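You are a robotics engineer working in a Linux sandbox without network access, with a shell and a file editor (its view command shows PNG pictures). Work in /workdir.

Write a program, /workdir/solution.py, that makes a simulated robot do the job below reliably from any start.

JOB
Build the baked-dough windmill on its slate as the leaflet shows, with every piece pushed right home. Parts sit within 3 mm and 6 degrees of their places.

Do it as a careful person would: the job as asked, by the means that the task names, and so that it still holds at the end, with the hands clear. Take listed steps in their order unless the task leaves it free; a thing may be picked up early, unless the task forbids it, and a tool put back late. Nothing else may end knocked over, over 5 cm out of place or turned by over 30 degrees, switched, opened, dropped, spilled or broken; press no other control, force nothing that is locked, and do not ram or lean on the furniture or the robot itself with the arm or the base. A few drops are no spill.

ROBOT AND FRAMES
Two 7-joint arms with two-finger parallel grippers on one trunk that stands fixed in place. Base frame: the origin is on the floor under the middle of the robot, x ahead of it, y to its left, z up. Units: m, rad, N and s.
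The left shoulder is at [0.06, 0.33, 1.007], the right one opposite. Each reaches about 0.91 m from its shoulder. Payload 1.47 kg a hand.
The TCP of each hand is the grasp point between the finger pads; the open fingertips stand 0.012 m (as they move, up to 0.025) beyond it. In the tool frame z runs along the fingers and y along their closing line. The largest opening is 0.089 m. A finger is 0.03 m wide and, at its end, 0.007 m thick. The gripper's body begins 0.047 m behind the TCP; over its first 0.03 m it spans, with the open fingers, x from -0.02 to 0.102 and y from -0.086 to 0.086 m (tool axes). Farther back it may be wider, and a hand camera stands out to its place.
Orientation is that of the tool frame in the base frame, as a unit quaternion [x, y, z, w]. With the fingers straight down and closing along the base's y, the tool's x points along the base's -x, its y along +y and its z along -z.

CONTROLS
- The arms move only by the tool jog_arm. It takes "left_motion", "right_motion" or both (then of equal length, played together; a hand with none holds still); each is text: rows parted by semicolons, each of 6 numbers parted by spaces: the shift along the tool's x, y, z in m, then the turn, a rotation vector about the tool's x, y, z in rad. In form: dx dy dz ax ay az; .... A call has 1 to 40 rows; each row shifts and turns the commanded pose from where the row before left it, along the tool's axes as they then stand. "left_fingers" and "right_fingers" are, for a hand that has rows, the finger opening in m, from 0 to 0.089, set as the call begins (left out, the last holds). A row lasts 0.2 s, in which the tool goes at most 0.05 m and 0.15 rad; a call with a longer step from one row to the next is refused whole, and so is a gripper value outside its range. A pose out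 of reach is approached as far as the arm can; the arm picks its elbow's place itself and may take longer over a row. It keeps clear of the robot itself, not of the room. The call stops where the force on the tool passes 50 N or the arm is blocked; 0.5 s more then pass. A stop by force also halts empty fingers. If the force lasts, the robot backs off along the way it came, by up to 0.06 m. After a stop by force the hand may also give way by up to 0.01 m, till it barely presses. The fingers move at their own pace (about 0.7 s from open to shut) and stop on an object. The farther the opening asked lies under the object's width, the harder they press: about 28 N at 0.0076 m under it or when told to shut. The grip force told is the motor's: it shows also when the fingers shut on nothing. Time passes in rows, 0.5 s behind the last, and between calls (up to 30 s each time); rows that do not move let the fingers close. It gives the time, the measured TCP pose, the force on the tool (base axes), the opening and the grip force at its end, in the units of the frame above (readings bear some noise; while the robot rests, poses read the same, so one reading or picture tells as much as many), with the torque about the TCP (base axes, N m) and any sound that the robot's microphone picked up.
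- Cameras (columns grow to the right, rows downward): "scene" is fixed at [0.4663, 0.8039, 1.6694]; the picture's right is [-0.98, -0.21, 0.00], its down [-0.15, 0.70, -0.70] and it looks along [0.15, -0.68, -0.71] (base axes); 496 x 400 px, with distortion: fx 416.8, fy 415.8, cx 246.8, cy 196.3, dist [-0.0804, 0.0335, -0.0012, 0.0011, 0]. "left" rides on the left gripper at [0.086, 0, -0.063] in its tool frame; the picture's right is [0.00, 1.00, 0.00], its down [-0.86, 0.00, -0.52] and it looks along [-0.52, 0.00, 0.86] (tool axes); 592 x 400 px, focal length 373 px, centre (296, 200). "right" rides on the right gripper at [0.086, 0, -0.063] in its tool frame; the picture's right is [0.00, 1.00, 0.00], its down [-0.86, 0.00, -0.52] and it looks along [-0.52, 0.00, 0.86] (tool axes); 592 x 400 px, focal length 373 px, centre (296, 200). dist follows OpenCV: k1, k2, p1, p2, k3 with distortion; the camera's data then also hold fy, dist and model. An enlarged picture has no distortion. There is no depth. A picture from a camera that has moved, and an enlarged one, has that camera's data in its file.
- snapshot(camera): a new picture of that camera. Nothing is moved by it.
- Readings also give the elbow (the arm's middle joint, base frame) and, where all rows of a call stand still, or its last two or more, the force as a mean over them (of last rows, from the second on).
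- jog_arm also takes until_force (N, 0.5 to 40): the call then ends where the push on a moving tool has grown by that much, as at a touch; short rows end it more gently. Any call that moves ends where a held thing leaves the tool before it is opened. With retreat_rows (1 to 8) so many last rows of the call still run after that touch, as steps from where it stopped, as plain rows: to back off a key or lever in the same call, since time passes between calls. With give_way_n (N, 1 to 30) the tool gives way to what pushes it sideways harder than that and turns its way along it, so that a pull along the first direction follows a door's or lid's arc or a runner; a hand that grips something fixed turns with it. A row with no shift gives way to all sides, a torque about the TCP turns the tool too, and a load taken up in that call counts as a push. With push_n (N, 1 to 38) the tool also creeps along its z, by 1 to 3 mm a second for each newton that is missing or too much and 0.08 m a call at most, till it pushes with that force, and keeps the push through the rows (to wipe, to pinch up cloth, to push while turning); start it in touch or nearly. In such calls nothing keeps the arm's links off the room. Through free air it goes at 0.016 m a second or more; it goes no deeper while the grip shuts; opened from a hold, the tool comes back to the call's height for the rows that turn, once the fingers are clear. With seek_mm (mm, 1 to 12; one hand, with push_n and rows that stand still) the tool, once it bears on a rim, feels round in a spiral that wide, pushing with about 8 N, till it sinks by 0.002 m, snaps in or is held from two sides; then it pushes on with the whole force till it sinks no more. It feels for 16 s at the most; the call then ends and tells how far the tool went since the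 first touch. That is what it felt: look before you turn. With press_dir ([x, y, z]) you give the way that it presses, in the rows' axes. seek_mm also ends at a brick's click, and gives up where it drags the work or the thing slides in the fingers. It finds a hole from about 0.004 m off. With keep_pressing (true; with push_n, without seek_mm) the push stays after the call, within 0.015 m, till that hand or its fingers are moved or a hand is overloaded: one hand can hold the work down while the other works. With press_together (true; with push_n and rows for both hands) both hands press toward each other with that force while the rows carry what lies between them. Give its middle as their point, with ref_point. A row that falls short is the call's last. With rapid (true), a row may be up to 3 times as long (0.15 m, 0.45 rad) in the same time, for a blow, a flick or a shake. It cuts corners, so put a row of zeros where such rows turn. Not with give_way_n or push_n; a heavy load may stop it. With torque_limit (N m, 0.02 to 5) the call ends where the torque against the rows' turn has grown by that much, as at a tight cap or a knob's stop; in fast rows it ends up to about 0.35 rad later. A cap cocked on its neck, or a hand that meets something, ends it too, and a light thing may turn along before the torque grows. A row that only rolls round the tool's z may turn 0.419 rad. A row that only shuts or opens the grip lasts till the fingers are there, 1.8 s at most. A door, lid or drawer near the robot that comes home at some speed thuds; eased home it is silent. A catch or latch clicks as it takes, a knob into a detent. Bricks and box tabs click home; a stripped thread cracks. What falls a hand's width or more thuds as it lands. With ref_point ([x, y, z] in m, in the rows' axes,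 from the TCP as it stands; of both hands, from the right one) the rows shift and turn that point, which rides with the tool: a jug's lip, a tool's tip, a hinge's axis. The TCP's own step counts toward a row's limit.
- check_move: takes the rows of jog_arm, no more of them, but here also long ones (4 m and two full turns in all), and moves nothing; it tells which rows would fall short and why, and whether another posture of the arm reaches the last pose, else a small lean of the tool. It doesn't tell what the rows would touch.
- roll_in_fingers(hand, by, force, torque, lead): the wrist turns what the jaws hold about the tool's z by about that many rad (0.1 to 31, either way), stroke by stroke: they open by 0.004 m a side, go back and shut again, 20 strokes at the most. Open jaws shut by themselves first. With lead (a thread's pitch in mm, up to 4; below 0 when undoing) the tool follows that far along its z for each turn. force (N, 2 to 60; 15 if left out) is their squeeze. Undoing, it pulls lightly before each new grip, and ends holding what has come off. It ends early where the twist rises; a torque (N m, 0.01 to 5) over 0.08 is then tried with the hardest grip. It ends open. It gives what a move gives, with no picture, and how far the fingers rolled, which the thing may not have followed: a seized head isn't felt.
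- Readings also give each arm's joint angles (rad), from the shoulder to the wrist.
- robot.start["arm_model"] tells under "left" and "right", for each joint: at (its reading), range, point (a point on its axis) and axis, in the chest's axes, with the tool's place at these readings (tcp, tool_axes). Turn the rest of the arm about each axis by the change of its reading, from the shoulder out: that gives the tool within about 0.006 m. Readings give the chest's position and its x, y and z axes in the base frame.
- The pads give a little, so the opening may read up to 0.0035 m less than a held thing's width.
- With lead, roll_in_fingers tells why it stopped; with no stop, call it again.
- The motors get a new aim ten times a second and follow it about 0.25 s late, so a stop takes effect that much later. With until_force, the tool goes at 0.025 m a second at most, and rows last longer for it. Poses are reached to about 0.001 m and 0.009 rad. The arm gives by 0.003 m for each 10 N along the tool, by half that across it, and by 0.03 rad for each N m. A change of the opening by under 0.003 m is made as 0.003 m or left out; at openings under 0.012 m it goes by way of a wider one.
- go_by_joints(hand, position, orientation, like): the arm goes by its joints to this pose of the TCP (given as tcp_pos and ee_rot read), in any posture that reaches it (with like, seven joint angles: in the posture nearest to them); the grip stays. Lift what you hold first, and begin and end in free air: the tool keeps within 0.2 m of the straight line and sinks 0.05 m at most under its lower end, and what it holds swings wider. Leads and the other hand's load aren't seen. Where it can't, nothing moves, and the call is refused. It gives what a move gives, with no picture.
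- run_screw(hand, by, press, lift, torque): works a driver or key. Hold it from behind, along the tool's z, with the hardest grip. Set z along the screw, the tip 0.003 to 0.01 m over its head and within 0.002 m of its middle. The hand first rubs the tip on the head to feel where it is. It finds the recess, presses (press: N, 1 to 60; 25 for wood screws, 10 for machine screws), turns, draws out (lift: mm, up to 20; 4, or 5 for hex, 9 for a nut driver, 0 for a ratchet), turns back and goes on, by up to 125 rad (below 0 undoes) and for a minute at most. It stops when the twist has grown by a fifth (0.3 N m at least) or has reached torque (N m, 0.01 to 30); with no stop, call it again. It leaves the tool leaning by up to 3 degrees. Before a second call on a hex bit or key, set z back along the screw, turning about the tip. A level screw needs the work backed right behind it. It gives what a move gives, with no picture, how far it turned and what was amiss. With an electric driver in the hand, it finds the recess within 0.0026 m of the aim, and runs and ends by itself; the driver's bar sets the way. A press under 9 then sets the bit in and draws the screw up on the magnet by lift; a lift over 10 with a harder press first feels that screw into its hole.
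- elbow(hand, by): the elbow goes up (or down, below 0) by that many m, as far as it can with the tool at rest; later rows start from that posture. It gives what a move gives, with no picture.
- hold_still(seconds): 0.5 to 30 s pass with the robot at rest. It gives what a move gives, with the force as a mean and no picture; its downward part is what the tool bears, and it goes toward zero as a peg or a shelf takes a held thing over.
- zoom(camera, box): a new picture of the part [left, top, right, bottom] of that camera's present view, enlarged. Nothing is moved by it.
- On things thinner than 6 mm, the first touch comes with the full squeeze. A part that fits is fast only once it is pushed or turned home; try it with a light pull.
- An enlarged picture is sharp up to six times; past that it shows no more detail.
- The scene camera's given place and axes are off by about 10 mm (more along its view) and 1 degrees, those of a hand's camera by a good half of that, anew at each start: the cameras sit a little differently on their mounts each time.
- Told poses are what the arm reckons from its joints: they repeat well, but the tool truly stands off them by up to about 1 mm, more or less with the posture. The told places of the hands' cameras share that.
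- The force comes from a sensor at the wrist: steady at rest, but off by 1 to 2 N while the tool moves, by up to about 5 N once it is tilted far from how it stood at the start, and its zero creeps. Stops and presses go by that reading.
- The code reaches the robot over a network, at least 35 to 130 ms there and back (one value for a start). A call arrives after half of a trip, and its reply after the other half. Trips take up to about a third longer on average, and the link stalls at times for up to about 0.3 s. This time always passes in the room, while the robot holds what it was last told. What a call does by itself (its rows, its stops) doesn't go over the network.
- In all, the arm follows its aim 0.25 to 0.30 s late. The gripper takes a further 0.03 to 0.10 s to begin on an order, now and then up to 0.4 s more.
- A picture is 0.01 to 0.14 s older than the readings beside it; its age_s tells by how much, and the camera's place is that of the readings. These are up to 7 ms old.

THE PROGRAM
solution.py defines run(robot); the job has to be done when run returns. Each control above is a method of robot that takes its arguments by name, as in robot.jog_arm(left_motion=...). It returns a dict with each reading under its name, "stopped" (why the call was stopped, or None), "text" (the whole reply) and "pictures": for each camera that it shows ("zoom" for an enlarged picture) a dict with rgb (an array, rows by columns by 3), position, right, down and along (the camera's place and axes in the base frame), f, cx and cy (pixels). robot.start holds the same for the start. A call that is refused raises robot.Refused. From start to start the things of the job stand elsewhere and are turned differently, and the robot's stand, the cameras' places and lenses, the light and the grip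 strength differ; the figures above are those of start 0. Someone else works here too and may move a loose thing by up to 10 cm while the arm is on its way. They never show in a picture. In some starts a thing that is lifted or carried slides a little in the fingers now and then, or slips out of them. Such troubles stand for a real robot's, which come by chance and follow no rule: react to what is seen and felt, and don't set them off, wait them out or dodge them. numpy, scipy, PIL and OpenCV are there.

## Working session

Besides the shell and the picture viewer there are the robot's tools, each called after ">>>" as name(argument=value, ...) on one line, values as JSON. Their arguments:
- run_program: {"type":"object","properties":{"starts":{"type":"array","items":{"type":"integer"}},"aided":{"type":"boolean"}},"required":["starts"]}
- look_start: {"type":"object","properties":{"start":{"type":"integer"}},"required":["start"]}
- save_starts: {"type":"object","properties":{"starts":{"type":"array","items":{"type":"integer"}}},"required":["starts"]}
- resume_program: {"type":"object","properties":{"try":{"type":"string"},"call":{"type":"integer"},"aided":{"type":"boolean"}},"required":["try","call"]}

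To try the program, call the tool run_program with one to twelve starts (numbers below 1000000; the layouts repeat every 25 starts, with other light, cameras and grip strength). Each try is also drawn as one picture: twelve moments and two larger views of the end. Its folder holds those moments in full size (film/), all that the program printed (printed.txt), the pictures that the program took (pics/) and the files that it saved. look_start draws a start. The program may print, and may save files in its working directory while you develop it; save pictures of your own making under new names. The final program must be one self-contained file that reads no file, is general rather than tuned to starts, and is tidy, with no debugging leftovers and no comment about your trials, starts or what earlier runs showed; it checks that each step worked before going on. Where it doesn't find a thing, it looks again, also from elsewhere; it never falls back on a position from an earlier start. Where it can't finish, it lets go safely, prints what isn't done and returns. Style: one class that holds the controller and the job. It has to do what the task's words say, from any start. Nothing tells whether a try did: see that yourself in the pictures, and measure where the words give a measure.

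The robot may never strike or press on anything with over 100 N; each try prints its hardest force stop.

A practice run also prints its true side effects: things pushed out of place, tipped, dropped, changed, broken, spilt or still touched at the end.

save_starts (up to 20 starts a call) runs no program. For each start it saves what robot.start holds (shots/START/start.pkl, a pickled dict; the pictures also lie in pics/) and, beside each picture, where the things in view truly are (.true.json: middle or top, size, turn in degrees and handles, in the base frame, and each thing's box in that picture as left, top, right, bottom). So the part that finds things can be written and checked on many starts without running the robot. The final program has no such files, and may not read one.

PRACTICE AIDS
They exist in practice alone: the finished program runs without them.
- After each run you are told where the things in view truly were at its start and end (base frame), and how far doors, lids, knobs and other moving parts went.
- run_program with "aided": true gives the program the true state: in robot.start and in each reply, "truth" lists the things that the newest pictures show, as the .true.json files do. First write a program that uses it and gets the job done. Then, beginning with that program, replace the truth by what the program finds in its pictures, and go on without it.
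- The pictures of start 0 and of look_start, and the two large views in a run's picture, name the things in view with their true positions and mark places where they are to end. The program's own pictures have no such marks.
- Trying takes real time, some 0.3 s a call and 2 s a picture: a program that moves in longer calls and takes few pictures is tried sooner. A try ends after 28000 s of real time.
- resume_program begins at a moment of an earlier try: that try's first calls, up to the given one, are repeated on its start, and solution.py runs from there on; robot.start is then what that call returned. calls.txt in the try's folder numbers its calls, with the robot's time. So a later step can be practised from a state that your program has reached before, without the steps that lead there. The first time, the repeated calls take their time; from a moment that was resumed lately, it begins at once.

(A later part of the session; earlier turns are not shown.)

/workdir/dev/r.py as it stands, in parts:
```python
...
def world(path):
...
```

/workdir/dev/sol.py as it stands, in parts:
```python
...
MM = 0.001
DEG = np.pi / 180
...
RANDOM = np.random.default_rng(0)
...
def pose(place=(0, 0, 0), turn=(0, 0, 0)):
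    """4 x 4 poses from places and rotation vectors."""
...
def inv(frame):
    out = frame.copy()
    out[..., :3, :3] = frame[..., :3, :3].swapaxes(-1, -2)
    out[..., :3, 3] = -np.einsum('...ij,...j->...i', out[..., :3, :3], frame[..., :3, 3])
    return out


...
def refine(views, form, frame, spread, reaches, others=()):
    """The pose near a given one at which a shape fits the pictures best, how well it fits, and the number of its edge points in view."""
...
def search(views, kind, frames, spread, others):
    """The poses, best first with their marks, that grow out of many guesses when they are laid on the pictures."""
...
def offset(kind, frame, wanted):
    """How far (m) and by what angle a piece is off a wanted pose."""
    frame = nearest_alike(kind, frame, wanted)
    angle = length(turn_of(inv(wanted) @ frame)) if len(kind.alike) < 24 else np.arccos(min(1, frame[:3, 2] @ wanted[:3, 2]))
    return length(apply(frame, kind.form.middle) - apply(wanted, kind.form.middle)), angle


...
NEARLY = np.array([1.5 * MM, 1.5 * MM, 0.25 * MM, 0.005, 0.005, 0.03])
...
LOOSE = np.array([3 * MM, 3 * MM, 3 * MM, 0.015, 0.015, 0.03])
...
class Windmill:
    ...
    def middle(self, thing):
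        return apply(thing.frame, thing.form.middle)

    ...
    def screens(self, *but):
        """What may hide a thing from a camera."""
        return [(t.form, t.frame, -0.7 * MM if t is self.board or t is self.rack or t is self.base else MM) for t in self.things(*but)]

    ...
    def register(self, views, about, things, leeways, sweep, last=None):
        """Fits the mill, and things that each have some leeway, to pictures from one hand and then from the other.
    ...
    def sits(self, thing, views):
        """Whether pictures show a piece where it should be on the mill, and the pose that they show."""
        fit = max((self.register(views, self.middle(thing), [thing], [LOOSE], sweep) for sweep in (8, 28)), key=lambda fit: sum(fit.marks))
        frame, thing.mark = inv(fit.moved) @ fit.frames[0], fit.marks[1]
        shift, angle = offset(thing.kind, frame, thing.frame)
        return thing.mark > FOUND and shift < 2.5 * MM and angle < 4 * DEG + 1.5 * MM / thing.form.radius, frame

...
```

```bash
cd /workdir && sed -n 345,694p src/g_main.py
```

```text
    def hunt(self, thing, views, stances, spots):
        """Finds a piece that lies in one of some stances, or stands in the rack, at one of some spots."""
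        kind, others = thing.kind, self.screens(thing)
        spots = likely_spots(views, kind.form, spots, self.ground, others)
        racked = np.isclose(self.ground(spots), self.rack.frame[2, 3])
        turns, fits = np.vstack([headings(kind, stance) for stance in stances]), []
        loose = spots if thing.frame is not None else spots[~racked]
        if len(loose):
            fits += search(views, kind, lying(kind.form, turns, loose, self.ground), FREE if len(stances) > 1 else FLAT, others)
        if kind.sunk is not None and racked.any():
            frames = lying(kind.form, headings(kind, np.eye(4)), spots[racked], self.ground)
            frames[:, 2, 3] = self.rack.frame[2, 3] - kind.sunk * MM
            fits += search(views, kind, frames, FLAT, others)
        thing.mark, thing.frame = max(fits, key=lambda fit: fit[0], default=(0, pose([*spots[0], TABLE])))
        return thing.mark > FOUND

    def hand_for(self, place):
        return 'left' if place[1] > 0 else 'right'

    def study(self, thing, field):
        """Pictures of the place of a piece from three sides."""
        place = self.middle(thing)
        hand, views = self.hand_for(place), []
        self.park(OTHER[hand])
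        for heading, slant in ((70, 45), (0, 0), (-70, 45)):
            if self.aim(hand, [place], 0.28, slanting(heading, slant), but=[thing]):
                views.append(self.look(hand, place, field))
        return views

    def tell_apart(self, one, other):
        """Looks two pieces of the same outline in the face, and swaps them if they were taken for each other."""
        margin = 0
        for thing, rival in ((one, other), (other, one)):
            hand, costs = self.hand_for(self.middle(thing)), 4 * np.abs(np.abs(SPHERE @ thing.frame[:3, 1]) - 0.7) + 4 * (SPHERE[:, 2] + 0.7) ** 2
            if self.aim(hand, apply(thing.frame, box(40, 8, (10, 40)) * MM), 0.28, costs, but=[thing]):
                views = [self.look(hand, self.middle(thing), 0.15)]
                own, swapped = (refine(views, t.form, thing.frame, NEARLY, (4, 2), self.screens(thing))[1] for t in (thing, rival))
                margin += own - swapped
        if margin < 0:
            one.frame, other.frame = other.frame, one.frame

    def seek(self, thing):
        """Finds a piece anew: where it was, then near there, then anywhere but where a close look has not shown it."""
        kind, last, empty = thing.kind, thing.frame, [(0, 0)]
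        for within in (0, 0.14, np.inf, np.inf):
            if within:
                views = self.study(thing, 0.32) if within < 1 else self.scan('left') + self.scan('right')
                if within > 1:
                    self.find_rack(views)
                spots = self.spots(grain(kind.form), self.middle(thing), within)
                self.hunt(thing, views, kind.stances, spots[KDTree(empty).query(spots)[0] > 0.015])
            views, place, others = self.study(thing, 0.2), self.middle(thing), self.screens(thing)
            if views:
                frame, mark, _ = refine(views, kind.form, thing.frame, NEARLY, (5, 3, 2, 1.5), others)
                fits = [(mark * colouring(views, kind.form, frame, others) + 0.08, frame)]
                for stances, bonus in (([np.eye(4)], 0.06), (kind.stances, 0.03), (list(map(upright, directions(60))), 0)):
                    self.hunt(thing, views, stances, self.spots(grain(kind.form) * 0.7, place, 0.025))
                    fits.append((thing.mark + bonus, thing.frame))
                mark, frame = max(fits, key=lambda fit: fit[0])
                tipped = search(views, kind, nudged(frame[None], apply(frame, kind.form.middle)[None], RANDOM.normal(size=(8000, 6)) * ASTRIDE), FREE, others)
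                thing.mark, thing.frame = max((mark, frame), tipped[0], key=lambda fit: fit[0])
                thing.studied = thing.mark > FOUND
                if thing.studied:
                    return
                empty.append(place[:2])
            thing.frame = last
        raise RuntimeError(f'the {thing.name} is not to be seen')

    def make_sure_of(self, thing):
        if thing.mark < FOUND + 0.1 and not thing.studied:
            self.seek(thing)

    def settled(self, thing):
        """The pose of a piece; where it nearly rests flat or stands in a hole, made so."""
        kind, frame = thing.kind, thing.frame
        ups = (np.array([np.eye(4), *kind.stances])[:, None] @ kind.alike)[..., 2, :3].reshape(-1, 3) @ frame[:3, :3].T
        up = ups[ups[:, 2].argmax()]
        frame = nudged(frame, self.middle(thing), np.append(np.zeros(3), turn_of(upright(up))))
        feet = apply(frame, kind.form.feet)
        lifts = [(self.ground(feet[:, :2]) - feet[:, 2]).max()]
        if kind.sunk is not None and frame[2, 2] > 0.999:
            lifts.append(self.ground(frame[:2, 3]) - kind.sunk * MM - frame[2, 3])
        lift = min(lifts, key=abs)
        return shifted(frame, Z * lift) if up[2] > np.cos(6 * DEG) and abs(lift) < 4 * MM else thing.frame

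    def spot(self, thing, views):
        """Checks in new pictures that a piece is where it was, and takes its place from them."""
        frame, mark, count = refine(views, thing.form, self.settled(thing), NEARLY, (7, 5, 3, 2), self.screens(thing))
        if mark > FOUND:
            thing.frame = frame
        elif count > 30 and (mark < FOUND / 2 or not thing.studied):
            self.lose(thing, 'does not show where it was')

    def lose(self, thing, trouble):
        thing.mark, thing.studied = 0, False
        raise RuntimeError(f'the {thing.name} {trouble}')

    def register(self, views, about, things, leeways, sweep, last=None):
        """Fits the mill, and things that each have some leeway, to pictures from one hand and then from the other.

        Gives how the mill seems moved to the first hand, the things' poses, marks for the mill and for each thing, the
        pictures with the other hand's place put right, and the fitted numbers, from which a later fit may go on.
        """
        mill = [t for t in self.built if not any(t is thing for thing in things)]
        pivots, sizes, spread = [], [], [MISTOLD, 1.3 * MISTOLD]
        for thing, leeway in zip(things, leeways):
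            axes, squash, turns = np.eye(3), 1, leeway[3:]
            if thing.hand:
                axes, squash = self.tool(thing.hand)[:3, :3].T, min(1, self.opening(thing.hand) / thing.width)
                turns = turns * min(1, thing.form.radius / 0.045) ** 1.5
            if thing.kind.wheel:
                axis = thing.frame[:3, 2]
                across = unit(np.cross(axes[1] if thing.hand else Z, axis))
                axes, turns = (across, np.cross(axis, across), axis), [*turns[:2], 2.5 * MM / thing.form.radius]
            pivots.append(framed(self.middle(thing), *axes))
            sizes.append(np.array([squash ** -0.3, squash, squash ** -0.3, 1]))
            spread += [leeway[:3], turns, 0.006 + (1 - squash) * np.array([0.15, 0.3])]
        spread = np.concatenate(spread)

        def placed(numbers, sized=True):
            moved = nudged(np.eye(4), about, numbers[:6])
            return [moved] + [(pivot if thing.hand else moved @ pivot) @ pose(row[:3], row[3:6])
                              @ (np.diag(size + [row[6], row[7], row[6], 0]) if sized else np.eye(4)) @ inv(pivot) @ thing.frame
                              for thing, row, pivot, size in zip(things, numbers[12:].reshape(-1, 8), pivots, sizes)]

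        def cameras(numbers):
            return [camera(view) if view.hand == views[0].hand else nudged(camera(view), about, numbers[6:12]) for view in views]

        def placing(numbers):
            backs = inv(np.array(cameras(numbers)))
            return [back @ frame for frame in placed(numbers) for back in backs]

        numbers = expected = last.numbers if last else np.zeros(len(spread))
        for reaches, together in (((28, 6), True), ((sweep, 6, 4), False), ((3, 2, 2), False))[bool(last):]:
            moved, *frames = placed(numbers)
            posed = [(t, moved @ t.frame) for t in mill] + list(zip(things, placed(numbers, False)[1:]))
            rest = self.screens(*self.built, *things)
            seen = [[] for _ in range(1 + len(things))]
            for view, eye in zip(views, cameras(numbers)):
                back = camera(view) @ inv(eye)
                screens = [(form, frame if form is view.screens[0][0] else back @ frame, margin) for form, frame, margin in view.screens + rest]
                sights = [sighting(view, t.form, back @ frame, screens + [(u.form, back @ f, -0.7 * MM if u is self.base else 0.5 * MM) for u, f in posed if u is not t])
                          for t, frame in posed]
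                joined = [i for i, (t, _) in enumerate(posed) if i < len(mill) or (together and not t.hand)]
                seen[0].append(merged(view, [(sights[i], posed[i][0].frame) for i in joined]))
                for i in range(len(mill), len(posed)):
                    seen[1 + i - len(mill)].append(merged(view, []) if i in joined else sights[i])
            numbers = adjust(sum(seen, []), placing, spread / (4 if last else 1), reaches, numbers, expected)
        shown = np.array(placing(numbers)).reshape(-1, len(views), 4, 4)
        moved, *frames = placed(numbers, False)
        righted = [SimpleNamespace(**dict(vars(view), told=eye @ inv(camera(view)) @ view.told)) for view, eye in zip(views, cameras(numbers))]
        return SimpleNamespace(moved=moved, frames=frames, marks=[agreement(*pair)[0] for pair in zip(seen, shown)],
                               views=righted, numbers=numbers, start=things[0].frame)

    def watch(self, hand, thing, rim):
        """Sets the other hand to see a held piece and a place, about along the closing line and across a sail; gives the hands that see them."""
        skin = apply(thing.frame, thing.form.skin)
        lead = skin[np.argsort(length(skin - rim))[:len(skin) // 3]].mean(axis=0)
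        points = [*(rim + 0.008 * SPHERE[::50] * [1, 1, 0] + [0, 0, 2 * MM]), *(lead + 0.008 * SPHERE[::50])]
        own = unit(rim - (self.tool(hand) @ CAMERA)[:3, 3])
        costs = 4 * np.maximum(0.8 - np.abs(SPHERE @ self.tool(hand)[:3, 1]), 0) + 2 * (SPHERE @ own) ** 2 + 2 * (SPHERE[:, 2] + 0.5) ** 2
        choices = [0.6 * costs + 2.5 * (SPHERE @ thing.frame[:3, 0]) ** 2, costs] if thing.name.endswith('sail') else [costs]
        return [hand, OTHER[hand]] if any(self.aim(OTHER[hand], points, 0.33, choice, but=[thing]) for choice in choices) else [hand]

    # ------------------------------------------------------------ choosing holds

    def station(self, thing, frame, rise, cloud, cost=0):
        """What each hold costs each hand at a pose of a piece that is entered or left by a rise; at first only as bounds."""
        grips, frames, up = holds(thing.kind), frame @ thing.kind.alike, unit(rise)
        heads = frames[:, None] @ grips.heads
        floor = max((apply(frame, thing.form.corners) @ up).min(), self.ground(apply(frame, thing.form.middle)[:2]) if up[2] > 0.9 else -np.inf)
        dips = np.full(heads.shape[:2], -floor)
        for width in set(grips.spans):
            dips[:, grips.spans == width] += (up @ heads[:, grips.spans == width, :3, :3] @ gripper(*openings(width)).corners.T).min(axis=-1)
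        gaps = np.float32(2 * (up @ frames[:, :3] @ grips.tools[:, :, 3].T + dips[:, grips.group]))
        hopeful = heads[..., :3, 3] @ up + dips > -0.025
        efforts = np.full((2, *hopeful.shape), np.inf, np.float32)
        efforts[:, hopeful] = np.add(self.efforts(heads[hopeful], rise), cost)
        return SimpleNamespace(grips=grips, frames=frames, rise=rise, cloud=cloud, gaps=gaps, efforts=efforts, exact=np.zeros(gaps.shape, bool),
                               least=(efforts[..., grips.group] + crowding(gaps)).min(axis=1), seat=None)

    def efforts(self, tools, rise):
        poses = np.vstack([tools, tools @ BACK_OFF, shifted(tools, rise)])
        slant = 0.3 * np.arccos(np.clip(-tools[:, :3, 2] @ unit(rise), -1, 1)) + 3 * np.maximum((tools @ CAMERA)[:, :3, 2] @ unit(rise) + 0.2, 0)
        return [effort(self.arms[hand], poses, 0.03).reshape(3, -1).max(axis=0) + slant for hand in HANDS]

    def best_turn(self, station, side, hold):
        return (station.efforts[side, :, station.grips.group[hold]] + crowding(station.gaps[:, hold])).argmin()

    def probe(self, station, side, hold):
        """Makes the cost of a hold at a station exact; tells whether it was so already."""
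        grips, turn = station.grips, self.best_turn(station, side, hold)
        if station.exact[turn, hold]:
            return True
        tool, form = station.frames[turn] @ grips.tools[hold], gripper(*openings(grips.widths[hold]))
        gap = np.inf
        for frame, slack in ((tool, 0), (tool @ at_mm(0, 0, -18), 0), (tool @ at_mm(0, 0, -40), MM), (tool @ BACK_OFF, 8 * MM),
                             (shifted(tool, station.rise / 2), 0), (shifted(tool, station.rise), MM)):
            if gap > -3 * MM:
                gap = min(gap, nearness(form, frame, station.cloud) - slack)
                station.gaps[turn, hold] = min(station.gaps[turn, hold], self.headroom(form, frame) - slack)
        kin = np.flatnonzero(grips.group == grips.group[hold])
        station.gaps[turn, kin] = np.minimum(station.gaps[turn, kin], np.where(station.exact[turn, kin], np.inf,
                                                                              gap + length((grips.tools[kin] - grips.tools[hold])[:, :3, 3])))
        station.exact[turn, hold] = True
        station.least[:, kin] = (station.efforts[:, :, grips.group[hold], None] + crowding(station.gaps[:, kin])).min(axis=1)
        return False

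    def link(self, source, target, worst=np.inf):
        """The cheapest hold that serves at two stations, or None."""
        grips, best, probes = source.grips, None, 0
        untried = grips.costs.copy()
        while probes < 3000:
            totals = untried + source.least + target.least
            side, hold = np.unravel_index(totals.argmin(), totals.shape)
            if totals[side, hold] >= (best.cost - 0.05 - 0.002 * probes if best else worst):
                break
            cost, exact = totals[side, hold], False
            while not exact and cost < totals[side, hold] + 1:
                exact = all(self.probe(end, side, hold) for end in sorted((source, target), key=lambda end: -end.least[side, hold]))
                cost, probes = grips.costs[side, hold] + source.least[side, hold] + target.least[side, hold], probes + 1
            if exact:
                untried[side, hold] = np.inf
                start, goal = (end.frames[self.best_turn(end, side, hold)] for end in (source, target))
                if cost < (best.cost if best else worst) and all(np.isfinite(self.efforts((frame @ grips.tools[hold])[None], end.rise)[side])
                                                                 for frame, end in ((start, source), (goal, target))):
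                    best = SimpleNamespace(cost=cost, hand=HANDS[side], tool=grips.tools[hold], width=grips.widths[hold],
                                           kin=(side, grips.group == grips.group[hold]),
                                           start=start, rise=source.rise, goal=goal, target=target)
        return best

    def free_spots(self, thing, count):
        """Places with the most room round them: on the board, or else on the table at its ends."""
        spots, depth = self.spots(0.01), apply(self.board.frame, self.board.form.corners)[:, 0]
        heights = self.ground(spots)
        level = np.all([self.ground(spots + 0.6 * thing.form.radius * way) == heights for way in SPHERE[240:260, :2]], axis=0)
        spots = spots[level & (heights <= self.board.frame[2, 3]) & (np.abs(spots[:, 0] - depth.mean()) < np.ptp(depth) / 2 - 0.02)]
        room = KDTree(np.vstack([self.cloud(thing, self.board)[::3, :2], self.reserved])).query(spots)[0] - thing.form.radius
        merit, chosen = np.minimum(room, 0.05) - 0.05 * length(spots - [0.52, 0]) + 2 * (self.ground(spots) - TABLE), []
        while len(chosen) < count and (room > 0.008).any():
            chosen.append(spots[np.where(room > 0.008, merit, -1).argmax()])
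            room[length(spots - chosen[-1]) < 0.13] = 0
        return chosen

    def seat_station(self, thing, seat):
        goal = seat.parent.frame @ seat.place
        station = self.station(thing, goal, goal[:3, 2] * (seat.depth + HOVER), self.near(goal[:3, 3], thing))
        station.seat = seat
        station.gaps[:, station.grips.makeshift], station.least[:, station.grips.makeshift] = -np.inf, np.inf
        return station

    def near(self, place, but):
        cloud = self.cloud(but)
        return cloud[length(cloud - place) < 0.3]

    def rests(self, thing):
        """Stations at which a piece may be set down to be taken anew: on a free spot, or with its tab in a free slot."""
        kind, stations = thing.kind, []
        for spot in self.free_spots(thing, 3):
            cloud = self.near([*spot, TABLE], thing)
            for stance, cost in [(stance, 0) for stance in kind.steady] + [(lean, LAST_RESORT) for lean in kind.leans]:
                folds = np.sum(kind.alike[:, :3, :3] @ stance[2, :3] @ stance[2, :3] > 0.999)
                for turn in spin(Z, np.arange(0, 360 / folds, 30)) @ stance @ pose(-kind.form.middle):
                    height = self.ground(spot) - apply(turn, kind.form.corners)[:, 2].min()
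                    stations.append(self.station(thing, shifted(turn, [*spot, height]), Z * LIFT, cloud, cost))
        for (x, y), turn in product(((0, -11), (-72, -70), (72, -70)), (0, 180)) if kind.sunk == 0 else ():
            place = at_mm(x, y, 0) @ spin(Z, turn)
            if nearness(kind.form, self.base.frame @ place, self.cloud(thing, self.base)) > 3 * MM:
                stations.append(self.seat_station(thing, SimpleNamespace(parent=self.base, place=place, depth=9 * MM)))
        return stations

    def route(self, thing, seat):
        """The hold with which to take a piece: to its seat, or to a rest from which it can get there in one or two more moves."""
        ideal = seat.parent.frame @ seat.place
        off = apply(inv(ideal), self.middle(thing)) - thing.form.middle
        rise = ideal[:3, 2] * (seat.depth + HOVER - off[2]) if length(off[:2]) < 6 * MM and abs(off[2]) < seat.depth else Z * LIFT
        source, target = self.station(thing, thing.frame, rise, self.near(self.middle(thing), thing)), self.seat_station(thing, seat)
        best = self.link(source, target)
        if not best or best.cost > 6:
            rests, worst = self.rests(thing), best.cost - 1 if best else 20
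            for rest in sorted(rests, key=lambda r: least_between(source, r) + least_between(r, target))[:25]:
                second = self.link(rest, target, min(worst, 2 * worst - least_between(source, rest)))
                first = second and self.link(source, rest, 2 * worst - second.cost)
                if first:
                    best, worst = first, (first.cost + second.cost) / 2
            if not best and self.link(source, source):
                lasts = list(islice((rest for rest in sorted(rests, key=lambda r: least_between(r, target)) if self.link(rest, target)), 40))
                pairs = sorted(product(rests, lasts), key=lambda pair: least_between(source, pair[0]) + least_between(*pair))[:400]
                best = next(filter(None, (self.link(*pair) and self.link(source, pair[0]) for pair in pairs)), None)
        return best

    def route_aside(self, thing):
        """The hold with which to take a piece to a free spot."""
        source, best = self.station(thing, thing.frame, Z * LIFT, self.near(self.middle(thing), thing)), None
        for rest in sorted(self.rests(thing), key=lambda r: least_between(source, r))[:25]:
            best = not rest.seat and self.link(source, rest, best.cost if best else np.inf) or best
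        return best

    # ------------------------------------------------------------ handling

    def close_on(self, thing, plan):
        """Takes hold of a piece where it is; gives the tool pose that was aimed at."""
        hand, wide = plan.hand, openings(plan.width)[0] * MM
        self.park(OTHER[hand])
        if self.drift(hand) > 0.5:
            self.park(hand)
        self.travel(hand, plan.start @ plan.tool @ BACK_OFF, wide)
        self.spot(thing, [self.look(hand)])
        goal = nearest_alike(thing.kind, thing.frame, plan.start) @ plan.tool
        self.glide(hand, goal @ at_mm(0, 0, -45))
        if not self.glide(hand, goal, 4 * MM, until_force=5):
            if length((self.tool(hand) - goal)[:3, 3]) > 3.5 * MM:
                self.lose(thing, 'could not be reached by the fingers')
            self.glide(hand, shifted(self.tool(hand), Z * MM))
        self.move(hand, opening=plan.width + 1.5 * MM)
        for thing.width in (plan.width, plan.width - 3 * MM):
            self.move(hand, opening=thing.width - (2 if thing.kind.wheel else 3 if plan.width < 0.015 else 4) * MM, rest=3)
            if self.gripping(hand):
                break
        if not self.gripping(hand) or abs(self.opening(hand) - thing.width + MM) > 3 * MM:
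            self.lose(thing, 'is not between the fingers')
        return goal

    def pick(self, thing, plan):
        """Takes a piece up."""
        hand, goal = plan.hand, self.close_on(thing, plan)
        thing.hand, thing.studied = hand, False
        thing.grasp = shifted(inv(plan.tool), (inv(self.tool(hand)) @ goal)[:3, 3] * [1, 0, 1])
        self.glide(hand, shifted(self.tool(hand), plan.rise), 6 * MM, rest=1)

    def let_go(self, hand):
        """Opens the fingers and draws them back."""
        thing = self.load(hand)
        if thing:
            thing.hand = None
        self.move(hand, opening=openings(thing.width)[0] * MM if thing else self.opening(hand) + PLAY * MM, rest=3)
        self.move(hand, np.vstack([straight(self.tool(hand), self.tool(hand) @ at_mm(0, 0, -24), 8 * MM),
                                   straight(self.tool(hand) @ at_mm(0, 0, -24), self.tool(hand) @ BACK_OFF)]))

    def set_down(self, thing, goal):
        hand = thing.hand
        self.travel(hand, shifted(goal, Z * LIFT) @ inv(thing.grasp))
        self.glide(hand, shifted(goal, Z * 12 * MM) @ inv(thing.grasp))
        self.glide(hand, shifted(goal, -Z * 4 * MM) @ inv(thing.grasp), 2 * MM, until_force=3)
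        self.let_go(hand)
        thing.frame = goal
        if self.settled(thing) is goal:
            thing.mark = 0
```

```bash
cd /workdir && cat src/e_hunt.py | sed -n 1,200p; grep -n "def refine" -A22 src/d_sight.py; grep -n "def offset" -A12 src/*.py; grep -n "def leaflet" -A22 src/c_parts.py
```

```text
# ---------------------------------------------------------------- finding things

# Brightness, redness and yellowness (logarithms) against the dough of the base, with their spreads.
COLOURS = {'brown': [(-0.2, -0.03, 0.07), (0.55, 0.1, 0.19)], 'gold': [(0.25, -0.26, 0.31), (0.55, 0.11, 0.055)],
           'dark': [(-0.55, -0.05, -0.08), (0.4, 0.12, 0.15)], 'flour': [(0.45, -0.36, 0.21), (0.5, 0.08, 0.055)],
           'slate': [(-0.6, -0.38, 0.1), (0.45, 0.12, 0.11)], 'board': [(0.5, -0.35, 0.21), (0.35, 0.05, 0.05)],
           'wood': [(0.25, -0.19, 0.2), (0.4, 0.07, 0.06)]}
USUAL_DOUGH = np.array([135.0, 80.0, 46.0])
ASPECTS = directions(160).astype(np.float32)
UNKNOWN = 0.4


def tint(rgb, dough):
    red, green, blue = np.moveaxis(np.log((rgb + 5) / (dough + 5)), -1, 0)
    return np.stack([(red + green + blue) / 3, red - green, green - blue - 1.3 * (red - green)], axis=-1)


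def colour_match(tints, colour):
    mean, spread = np.array(COLOURS[colour], np.float32)
    return np.exp(-0.25 * length((tints - mean) / spread) ** 3)


def shadow_of(view, others):
    """The part of a picture that the fingers and other things take up."""
    mask = np.zeros(view.size[::-1], np.uint8)
    for form, frame, margin in [*view.screens, *others]:
        local = inv(camera(view)) @ frame
        for body in form.solids if margin >= 0 else ():
            points = apply(local, body.corners)
            if points[:, 2].min() > 0.01:
                hull = cv2.convexHull(pixels(view, points).round().astype(np.int32))
                cv2.fillConvexPoly(mask, hull, 1)
                cv2.polylines(mask, [hull], True, 1, max(1, round(2 * margin * view.focal / points[:, 2].mean())))
    return mask


def evidence(view, shadow, slack):
    """Maps of a picture, in hundredths above or below not knowing: edges in eight directions, spread by slack pixels, then the colours."""
    if view.maps is None:
        slopes = [cv2.Sobel(view.image, cv2.CV_32F, *axis) / 8 for axis in ((1, 0), (0, 1))]
        across = np.array([length(-np.sin(a) * slopes[0] + np.cos(a) * slopes[1]) for a in np.arange(8, dtype=np.float32) * np.pi / 8])
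        contrast = np.maximum(across - np.roll(across, 4, axis=0), 1e-3) / (view.image.mean(axis=2) + 30)
        tints = tint(view.image, np.float32(view.lenses[view.hand].dough))
        edges, colours, view.maps = 1 / (1 + (0.06 / contrast) ** 2), [colour_match(tints, c) for c in COLOURS], []
        for _ in range(4):
            near = [cv2.GaussianBlur(cv2.dilate(e, cv2.getStructuringElement(cv2.MORPH_CROSS, (3, 3))), (0, 0), 0.7) for e in edges]
            view.maps.append(np.int8(100 * (np.array([1.15 * n - 0.4 * cv2.blur(n, (13, 13)) for n in near] + colours) - UNKNOWN)))
            edges = [cv2.dilate(e, np.ones((2, 2), np.uint8), anchor=(0, 0))[::2, ::2] for e in edges]
            colours = [cv2.resize(c, edges[0].shape[::-1], interpolation=cv2.INTER_AREA) for c in colours]
    level = int(np.clip(np.log2(slack / 1.1), 0, 3))
    clear = np.pad(shadow[::2 ** level, ::2 ** level][1:-1, 1:-1] == 0, 1)
    return view.maps[level] * clear


def looked_up(view, maps, layers, columns, rows):
    scale = np.float32(maps.shape[2] / view.size[0])
    columns, rows = (np.clip((at + np.float32(0.5)) * scale, 0, size - 1).astype(np.int32) for at, size in zip((columns, rows), maps.shape[:0:-1]))
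    return maps.take((layers * maps.shape[1] + rows) * maps.shape[2] + columns) * np.float32(0.01)


def spread_over(index, weights, count):
    """A fixed number of picks, each as often as its weight asks."""
    return index[np.searchsorted(np.cumsum(weights) / weights.sum(), (np.arange(count) + 0.5) / count)] if len(index) else np.zeros(count, int)


def aspects(form):
    """For each direction of view: 40 edge points that a shape shows, 16 coloured points, points just along those edges; and the colours."""
    if form.aspects is None:
        rows = []
        for way in ASPECTS:
            eye = form.middle + 0.3 * way
            edge, face = outline(form, eye, 140), np.flatnonzero(form.normals @ way > 0.1)
            face = spread_over(face, form.normals[face] @ way, 40)
            face = face[~hides(form, form.skin[face], eye)]
            edge, face = spread_over(edge, length(np.cross(form.along[edge], way)) + 1e-6, 40), spread_over(face, np.ones(len(face)), 16)
            points = np.vstack([form.points[edge], form.skin[face], form.points[edge] + MM * form.along[edge]])
            rows.append((np.insert(points, 3, 1, axis=1).T, [8 + list(COLOURS).index(c) for c in form.colours[face]]))
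        form.aspects = [np.array(part, kind) for part, kind in zip(zip(*rows), (np.float32, np.int32))]
    return form.aspects


def likeness(view, shadow, form, frames, step):
    """How much a picture speaks for (above zero) or against a shape at each of many poses, good to about a step."""
    points, layers = aspects(form)
    back, marks = np.float32(inv(camera(view))), np.zeros(len(frames))
    lens = np.float32([[view.focal, 0, view.centre[0], 0], [0, view.focal, view.centre[1], 0], [0, 0, 1, 0]]) @ back
    middles = (np.float32(frames).reshape(-1, 4) @ np.float32([*form.middle, 1])).reshape(-1, 4)
    x, y, depth = lens @ middles.T
    reach = 0.5 * form.radius * view.focal
    shown = np.flatnonzero((depth > 0.05) & (np.minimum(x, y) > -reach) & (x < view.size[0] * depth + reach) & (y < view.size[1] * depth + reach))
    if len(shown):
        maps = evidence(view, shadow, 0.6 * step * view.focal / np.median(depth[shown]))
        for rows in np.array_split(shown, len(shown) // 1000 + 1):
            some = np.float32(frames[rows])
            which = (np.einsum('nij,ni->nj', some[:, :3, :3], np.float32(camera(view)[:3, 3]) - middles[rows, :3]) @ ASPECTS.T).argmax(axis=1)
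            x, y, depth = (lens @ some @ points[which]).swapaxes(0, 1)
            x, y = x / depth, y / depth
            slant = np.int32(np.arctan2(y[:, 56:] - y[:, :40], x[:, 56:] - x[:, :40]) * np.float32(8 / np.pi) + np.float32(8.5)) & 7
            found = looked_up(view, maps, np.hstack([slant, layers[which]]), x[:, :56], y[:, :56])
            edges, colours = found[:, :40].mean(axis=1), found[:, 40:].mean(axis=1)
            marks[rows] = 0.4 * edges + 0.2 * colours + 0.4 * np.minimum(edges, colours)
    return marks


def grain(form):
    """The step in which a shape is looked for."""
    return np.clip(form.radius / 7, 4 * MM, 8 * MM)


def unlike(kind, frames, count, apart):
    """Of many poses, the numbers of the first few of which no two put the piece in nearly the same place."""
    probes = kind.form.middle + kind.form.radius * np.vstack([0 * X, X, Y, Z]) * 0.7
    kept, left, points = [], np.arange(len(frames)), apply(frames, probes)
    while len(left) and len(kept) < count:
        kept.append(left[0])
        twins = apply(frames[left[0]] @ kind.alike, probes)
        near = length(points[left, 0] - twins[0, 0]) < 2 * apart
        near[near] = length(points[left[near], None] - twins).max(axis=2).min(axis=1) < apart
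        left = left[~near]
    return np.array(kept)


def search(views, kind, frames, spread, others):
    """The poses, best first with their marks, that grow out of many guesses when they are laid on the pictures."""
    form, step, spread = kind.form, grain(kind.form), np.asarray(spread)
    shadows = [shadow_of(view, others) for view in views]
    for share, count in ((1, 40), (0.5, 16), (0.25, 5)):
        marks = sum(likeness(view, shadow, form, frames, share * step) for view, shadow in zip(views, shadows))
        order = np.argsort(-marks)[:3000]
        order = order[unlike(kind, frames[order], count, step * 1.2)]
        best = np.float64(frames[order])
        jitter = RANDOM.normal(size=(len(best), 50, 6)) * np.minimum(spread, 0.5 * share * step / np.array([1, 1, 1, *[form.radius] * 3]))
        frames = np.vstack([best, *nudged(best[:, None], apply(best, form.middle[None]), jitter)])
    fits = []
    for frame in best[marks[order] >= marks[order[0]] - 0.4 * abs(marks[order[0]])]:
        middles = np.array([apply(inv(camera(view)) @ frame, form.middle) for view in views])
        nearest = [views[i] for i in np.argsort(middles[:, 2]) if in_picture(views[i], pixels(views[i], middles[i]), -10)][:5]
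        reach = np.clip(0.3 * step * views[0].focal / middles[:, 2].mean(), 2.5, 8)
        frame, mark, _ = refine(nearest, form, pose(frame[:3, 3], turn_of(frame)), np.minimum(spread, [3 * MM] * 3 + [0.15] * 3), (reach, 0.7 * reach, 2, 1.5), others)
        fits.append((colouring(nearest, form, frame, others) * mark, frame))
    return sorted(fits, key=lambda fit: -fit[0])


def colours_seen(view, form, frame, others):
    """The picture's colours on the skin of a shape, and the colours that it has there."""
    points = apply(frame, form.skin)
    seen = (unit(camera(view)[:3, 3] - points) * (form.normals @ frame[:3, :3].T)).sum(axis=1) > 0.3
    seen[seen] = unhidden(view, points[seen], [*view.screens, *others, (form, frame, -0.05 * MM)])
    spots = pixels(view, apply(inv(camera(view)), points[seen]))
    return sampled(view.image, spots) if len(spots) else np.zeros((0, 3)), form.colours[seen]


def colouring(views, form, frame, others):
    """How well the colours fit (0 to 1)."""
    marks = [[0]]
    for view in views:
        rgb, colours = colours_seen(view, form, frame, others)
        marks += [colour_match(tint(rgb[colours == c], view.lenses[view.hand].dough), c) for c in set(colours)]
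    return min(1, np.concatenate(marks).mean() / 0.6)


def headings(kind, stance):
    """A stance turned every way about the vertical, as finely as the search needs."""
    folds = max(1, np.sum(kind.alike[:, :3, :3] @ stance[2, :3] @ stance[2, :3] > 0.999))
    count = int(np.ceil(2 * np.pi / folds * length(apply(stance, kind.form.corners - kind.form.middle)[:, :2]).max() / (1.3 * grain(kind.form))))
    return spin(Z, np.arange(count) * 360 / folds / count) @ stance


def likely_spots(views, form, spots, ground, others):
    """Spots, the likeliest first, over which the pictures show edges and the colours of a shape."""
    names, counts = np.unique(form.colours, return_counts=True)
    layers = [8 + list(COLOURS).index(name) for name in names[counts > 0.2 * counts.sum()]]
    middles, marks, seen = np.column_stack([spots, ground(spots) + min(np.ptp(form.corners[:, 2]) / 2, 0.02)]), 0, 0.7
    for view in views:
        points, shadow = apply(inv(camera(view)), middles), shadow_of(view, others)
        size = np.clip(np.median(np.ptp(form.corners, axis=0)), 0.016, 0.04) * view.focal / max(0.05, np.median(points[:, 2]))
        maps = evidence(view, shadow, size / 5)
        span = (max(3, round(size * maps.shape[2] / view.size[0])),) * 2
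        clear = maps.any(axis=0)
        edges, colours = (cv2.blur(np.float32(maps[rows].max(axis=0) + 100 * UNKNOWN) * clear, span) for rows in (slice(8), layers))
        shown = np.minimum(edges / 50, 1) * np.minimum(colours / 70, 1) ** 2
        marks = marks + looked_up(view, (100 * shown * clear)[None], 0, *pixels(view, points).T)
        seen = seen + looked_up(view, 100 * clear[None], 0, *pixels(view, points).T)
    return spots[np.argsort(-marks / seen)[:max(1, np.sum(marks > 0.08 * seen))]]


def lying(form, turns, spots, ground):
    """Poses of a shape, in given turns, resting at the first of some spots."""
    spots = spots[:max(1, 50000 // len(turns))]
    frames = np.repeat(np.float32(turns @ pose(-form.middle))[:, None], len(spots), axis=1)
    for row in frames:
        feet = apply(row[0], form.feet)
        feet = feet[np.argsort(feet[:, 2])[:max(4, min(24, np.sum(feet[:, 2] < feet[:, 2].min() + 13 * MM)))]]
        row[:, :3, 3] += np.column_stack([spots, (ground(spots[:, None] + feet[:, :2]) - feet[:, 2]).max(axis=1)])
    return frames.reshape(-1, 4, 4)


def on_board(spots):
192:def refine(views, form, frame, spread, reaches, others=()):
193-    """The pose near a given one at which a shape fits the pictures best, how well it fits, and the number of its edge points in view."""
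194-    about = apply(frame, form.middle)
195-    backs = [inv(camera(view)) for view in views]
196-    seen = [sighting(view, form, frame, [*view.screens, *others], 400) for view in views]
197-    numbers = adjust(seen, lambda change: [back @ nudged(frame, about, change) for back in backs], np.asarray(spread), reaches, np.zeros(6))
198-    frame = nudged(frame, about, numbers)
199-    return frame, *agreement(seen, [back @ frame for back in backs])
src/f_plan.py:136:def offset(kind, frame, wanted):
src/f_plan.py-137-    """How far (m) and by what angle a piece is off a wanted pose."""
src/f_plan.py-138-    frame = nearest_alike(kind, frame, wanted)
src/f_plan.py-139-    angle = length(turn_of(inv(wanted) @ frame)) if len(kind.alike) < 24 else np.arccos(min(1, frame[:3, 2] @ wanted[:3, 2]))
src/f_plan.py-140-    return length(apply(frame, kind.form.middle) - apply(wanted, kind.form.middle)), angle
139:def leaflet():
140-    """The pieces in their order: each with what carries it, its seat on that, and how far (mm) it goes in or down along a wall."""
141-    across = spin(Z, 90)
142-    return [('two-window wall', 'base', at_mm(0, 61.5, 0), 9), ('door wall', 'base', at_mm(0, -11.5, 0), 9),
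143-            ('one-window wall', 'base', at_mm(-36.3, 25, 0) @ across, 52), ('one-window wall', 'base', at_mm(36.3, 25, 0) @ across, 52),
144-            ('flour sack', 'base', at_mm(90, 58, -HOLE), HOLE), ('flour sack', 'base', at_mm(90, -2, -HOLE), HOLE),
145-            ('doorstep', 'base', at_mm(0, -25, 0), 52), ('wheat sheaf', 'base', at_mm(-90, 30, -HOLE), HOLE),
146-            ('picket fence', 'base', at_mm(-72, -70, 0), 9), ('picket fence', 'base', at_mm(72, -70, 0), 9),
147-            ('gallery deck', 'base', at_mm(0, 25, 52), 9), ('large storey', 'gallery deck', at_mm(0, 0, 7), 11),
148-            ('medium storey', 'large storey', at_mm(0, 0, 30), 11), ('small storey', 'medium storey', at_mm(0, 0, 30), 11),
149-            ('roof', 'small storey', at_mm(0, 0, 30), 11), ('finial', 'roof', at_mm(0, 0, 34.6), 14),
150-            ('axle', 'roof', at_mm(0, -28, 21.1) @ spin(X, 90), 42), ('dark sail', 'axle', at_mm(0, 0, 12), 42),
151-            ('light sail', 'axle', at_mm(0, 0, 22) @ across, 32), ('hub cap', 'axle', at_mm(0, 0, 32), 22)]
```

```bash
cd /workdir && export OMP_NUM_THREADS=1 && cat > dev/v1.py <<'E'
# offline check of sits(): own mark against the best cocked rival
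from r import *
import re
def states(d):
    for l in open(d+'/log.txt'):
        if 'VERIFIED' in l: yield f'{d}/s{int(l.split()[0]):04d}_reg.pkl'
for d in sys.argv[1:]:
    out=[]
    for p in (states(d) if not d.endswith('pkl') else [d]):
        try: w,V,s=world(p)
        except Exception as e: continue
        th=w.all[s['i'][0]]; t0=time.time()
        fit=max((w.register(V,w.middle(th),[th],[LOOSE],sw) for sw in (8,28)),key=lambda f:sum(f.marks))
        if fit.marks[1]>0.62: continue
        others=[(f,fit.moved@fr,m) for f,fr,m in w.screens(th)]
        own=refine(fit.views,th.form,fit.frames[0],NEARLY/3,(2,1.5),others)[1]
        lim=min(0.25,0.008/th.form.radius)
        moves=RANDOM.normal(size=(8000,6))*[2*MM,2*MM,2*MM,lim,lim,lim/3]
        moves[:,2]=RANDOM.uniform(0,12*MM,8000)
        start=fit.moved@th.frame; c=start@pose(th.form.middle)
        fits=search(fit.views,th.kind,c@pose(moves[:,:3],moves[:,3:])@inv(c)@start,[2*MM]*3+[lim/2]*3,others)
        R=[(refine(fit.views,th.form,f,NEARLY/3,(2,1.5),others)[1],*offset(th.kind,f,start)) for _,f in fits]
        bad=[r for r in R if r[1]>2.5*MM or r[2]>4*DEG+1.5*MM/th.form.radius]
        b=max(bad,default=(0,0,0))
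        out.append(f'{th.name[:9]} {fit.marks[1]:.2f}/{own:.2f}'+(f' vs {b[0]:.2f} ({b[1]*1e3:.1f},{np.degrees(b[2]):.0f})' if b[0]>own-0.1 else ''))
    print(d[-14:],' | '.join(out),flush=True)
E
(time python dev/v1.py runs/030_start236 runs/030_start227 runs/030_start238 runs/030_start243 runs/030_start231 > /tmp/a.txt 2>&1) & python dev/v1.py runs/029_start204 runs/029_start210 runs/029_start208 runs/029_start201 runs/024_start128 > /tmp/b.txt 2>&1; wait; cat /tmp/a.txt /tmp/b.txt
```

```text
s/030_start236 doorstep 0.42/0.41 vs 0.57 (2.0,32) | wheat she 0.61/0.60 | hub cap 0.60/0.59
s/030_start227 wheat she 0.58/0.59 | picket fe 0.51/0.49 | picket fe 0.57/0.54 | dark sail 0.59/0.58 | light sai 0.60/0.58 | hub cap 0.61/0.58 vs 0.60 (1.3,27)
s/030_start238 doorstep 0.61/0.60 | wheat she 0.60/0.61 vs 0.60 (2.6,1) | picket fe 0.57/0.56 | picket fe 0.61/0.60 | dark sail 0.58/0.56 | light sai 0.60/0.58 | hub cap 0.52/0.46 vs 0.38 (4.6,21)
s/030_start243 two-windo 0.58/0.57 | picket fe 0.62/0.58 | picket fe 0.60/0.59 | dark sail 0.59/0.58 | light sai 0.60/0.59 | hub cap 0.60/0.56 vs 0.51 (0.6,18)
s/030_start231 wheat she 0.59/0.59 | picket fe 0.61/0.59 | light sai 0.62/0.59 | hub cap 0.59/0.55 vs 0.53 (0.9,12)
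s/029_start204 two-windo 0.60/0.56 | two-windo 0.59/0.58 | door wall 0.60/0.58 | one-windo 0.60/0.58 vs 0.50 (3.4,8) | picket fe 0.54/0.52 | picket fe 0.57/0.55 | medium st 0.57/0.64 | dark sail 0.53/0.50 vs 0.41 (1.4,7) | light sai 0.50/0.48 | hub cap 0.42/0.44 vs 0.44 (0.5,16)
s/029_start210 two-windo 0.60/0.58 | one-windo 0.60/0.60 vs 0.55 (5.8,6) | picket fe 0.56/0.56 | picket fe 0.59/0.55 | dark sail 0.59/0.58 | light sai 0.60/0.59 | hub cap 0.51/0.51
s/029_start208 door wall 0.60/0.57 vs 0.63 (2.5,19) | one-windo 0.59/0.58 vs 0.56 (7.5,1) | wheat she 0.59/0.59 | picket fe 0.57/0.57 | picket fe 0.60/0.61 | dark sail 0.59/0.56 | light sai 0.56/0.54 | hub cap 0.46/0.48 vs 0.39 (7.7,11)
s/029_start201 one-windo 0.61/0.60 vs 0.57 (5.3,0) | wheat she 0.59/0.59 vs 0.52 (0.7,11) | picket fe 0.58/0.55 | picket fe 0.58/0.56 | dark sail 0.57/0.56 | light sai 0.59/0.56 | hub cap 0.56/0.48 vs 0.47 (1.5,23)
s/024_start128 two-windo 0.61/0.58 | wheat she 0.54/0.55 | picket fe 0.51/0.51 | picket fe 0.57/0.55 | dark sail 0.58/0.52 vs 0.47 (1.3,11) | light sai 0.49/0.45 | hub cap 0.52/0.53
real	2m23.965s
user	2m22.009s
sys	0m0.476s
```

```bash
cd /workdir && for d in runs/029_* runs/030_*; do n=$(grep -n "VERIFIED doorstep" $d/log.txt | cut -d: -f1); echo "${d:5:3}_${d:14} $(head -$n $d/log.txt | grep 'route doorstep' | tail -1 | sed 's/.*route doorstep//; s/z src.*dst//' | cut -c1-50) $(head -$n $d/log.txt | grep -E 'short' | tail -1 | sed 's/.*short//' | cut -c1-38) $(head -$n $d/log.txt | grep -E 'let go doorstep' | tail -1 | sed 's/.*doorstep//')"; done
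```

```text
029_200  right final 2.76 w 36  [0.26, -0.0, -0.97] [0.1s]  [-0.3 -0.9 70.2] [-0.  -0.1 -0.1] [6.  [-2.6, -0.4, 4.1] None [734.  -81.4 775.9]
029_201  left final 2.46 w 36  [-0.0, 0.0, -1.0] [0.5s]  [-0.1 -0.3 57.7] [-0.1 -0.1 -0. ] [6.  [-0.3, -0.5, 0.3] by force [582.6  19.3 776.2]
029_203  left final 3.71 w 36  [0.26, 0.0, -0.97] [0.3s]  [-1.3  0.6 70.9] [-0.3 -0.3  0.3] [6.  [-2.6, 1.1, 4.1] None [732.9  20.  776. ]
029_204  left final 2.61 w 36  [0.26, 0.0, -0.97] [0.1s]  [ 0.2 -0.2 70.2] [ 0.2  0.3 -0.1] [6.  [-2.7, 1.5, 4.5] None [733.1  69.8 775.6]
029_205  left final 5.35 w 36  [0.87, -0.0, -0.5] [0.3s]  [-0.4  0.  57.8] [ 0.2 -0.1  0.3] [6.  [0.8, -0.2, 0.7] by force [634.1 -30.3 776.5]
029_207  right final 5.94 w 36  [0.86, -0.06, -0.5] [0.0s]  [ 0.  -0.8 70.9] [-0.1  0.1 -0.4] [6.  [-0.1, -0.8, 1.0] by force [606.7  22.7 776.3]
029_208  left final 1.77 w 36  [-0.0, 0.0, -1.0] [0.1s]  [-0.4 -0.7 70.3] [-0.3  0.1  0.3] [6.  [-0.1, -0.1, 0.5] by force [534.3  70.7 776. ]
029_210  left final 2.13 w 36  [-0.0, 0.0, -1.0] [0.2s]  [ 0.1  0.9 70.6] [0.1 0.3 0.4] [6.6 6  [-2.0, 2.0, 5.6] None [682.1  70.8 775.8]
029_212  left final 3.38 w 36  [0.26, 0.0, -0.97] [0.3s]  [-0.1  0.5 72.5] [-0.2 -0.3  0. ] [6.  [-1.6, 1.1, 3.3] None [733.5 -30.  775.6]
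029_217  left final 5.43 w 36  [0.86, 0.06, -0.5] [0.0s]  [-0.1  0.3 57.2] [-0.   0.2  0. ] [6.  [-2.7, -0.1, 3.3] None [648.  -75.2 776.2]
030_227  left final 1.67 w 36  [-0.0, 0.0, -1.0] [0.1s]  [ 0.6 -0.2 58.1] [ 0.4  0.1 -0. ] [6.  [-0.5, 0.1, 0.9] by force [582.4  19.5 775.7]
030_231  right final 5.69 w 36  [0.87, -0.0, -0.5] [0.0s]  [ 0.4  0.2 58.2] [ 0.3 -0.1 -0.1] [6.  [-2.0, -1.3, 4.8] None [634.4  20.2 777. ]
030_234  left final 5.86 w 36  [0.87, 0.0, -0.5] [0.3s]  [ 0.6  0.4 57.9] [-0.2  0.1 -2.1] [6.  [-1.1, 0.9, 5.6] None [582.9  69.3 776.7]
030_236  right final 5.83 w 36  [0.87, 0.0, -0.5] [0.0s]  [-0.1 -0.5 70.5] [-0.4 -0.1 -0.1] [6.  [-3.8, 3.7, 3.3] by force [631.1  71.9 777.7]
030_237  left final 3.54 w 36  [0.26, -0.0, -0.97] [0.3s]  [ 0.3 -0.5 67.2] [0.1 0.2 0.2] [7.  7  [-2.4, 1.6, 4.2] None [732.1 -30.6 777.8]
030_238  left final 3.45 w 36  [0.26, 0.0, -0.97] [0.5s]  [-0.5  0.8 58.3] [0.2 0.1 0. ] [6.2 4  [1.0, 0.1, 5.3] None [632.8 -28.9 777. ]
030_239  right final 5.38 w 36  [0.87, 0.0, -0.5] [0.3s]  [-1.  -0.6 71. ] [ 0.2 -0.3  0.2] [6.  [-1.7, -0.7, 3.4] None [734.2  20.6 776.4]
030_240  right final 1.69 w 36  [-0.0, 0.0, -1.0] [0.1s]  [ 0.2 -0.1 69.9] [-0.2  0.1 -0.3] [6.  [0.1, 0.1, 0.2] by force [632.9 -81.1 776. ]
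030_241  left final 5.89 w 36  [0.87, -0.0, -0.5] [0.0s]  [-0.2  0.9 71. ] [0.2 0.  0.5] [7.1 7  [0.4, 0.0, -0.2] by force [633.5 -30.8 776.3]
030_243  right final 5.46 w 36  [0.87, 0.0, -0.5] [0.0s]  [ 1.3 -0.4 70.8] [ 0.1 -0.2 -0.3] [6.  [-2.8, -0.8, 4.4] None [684.4  71.  776.3]
```

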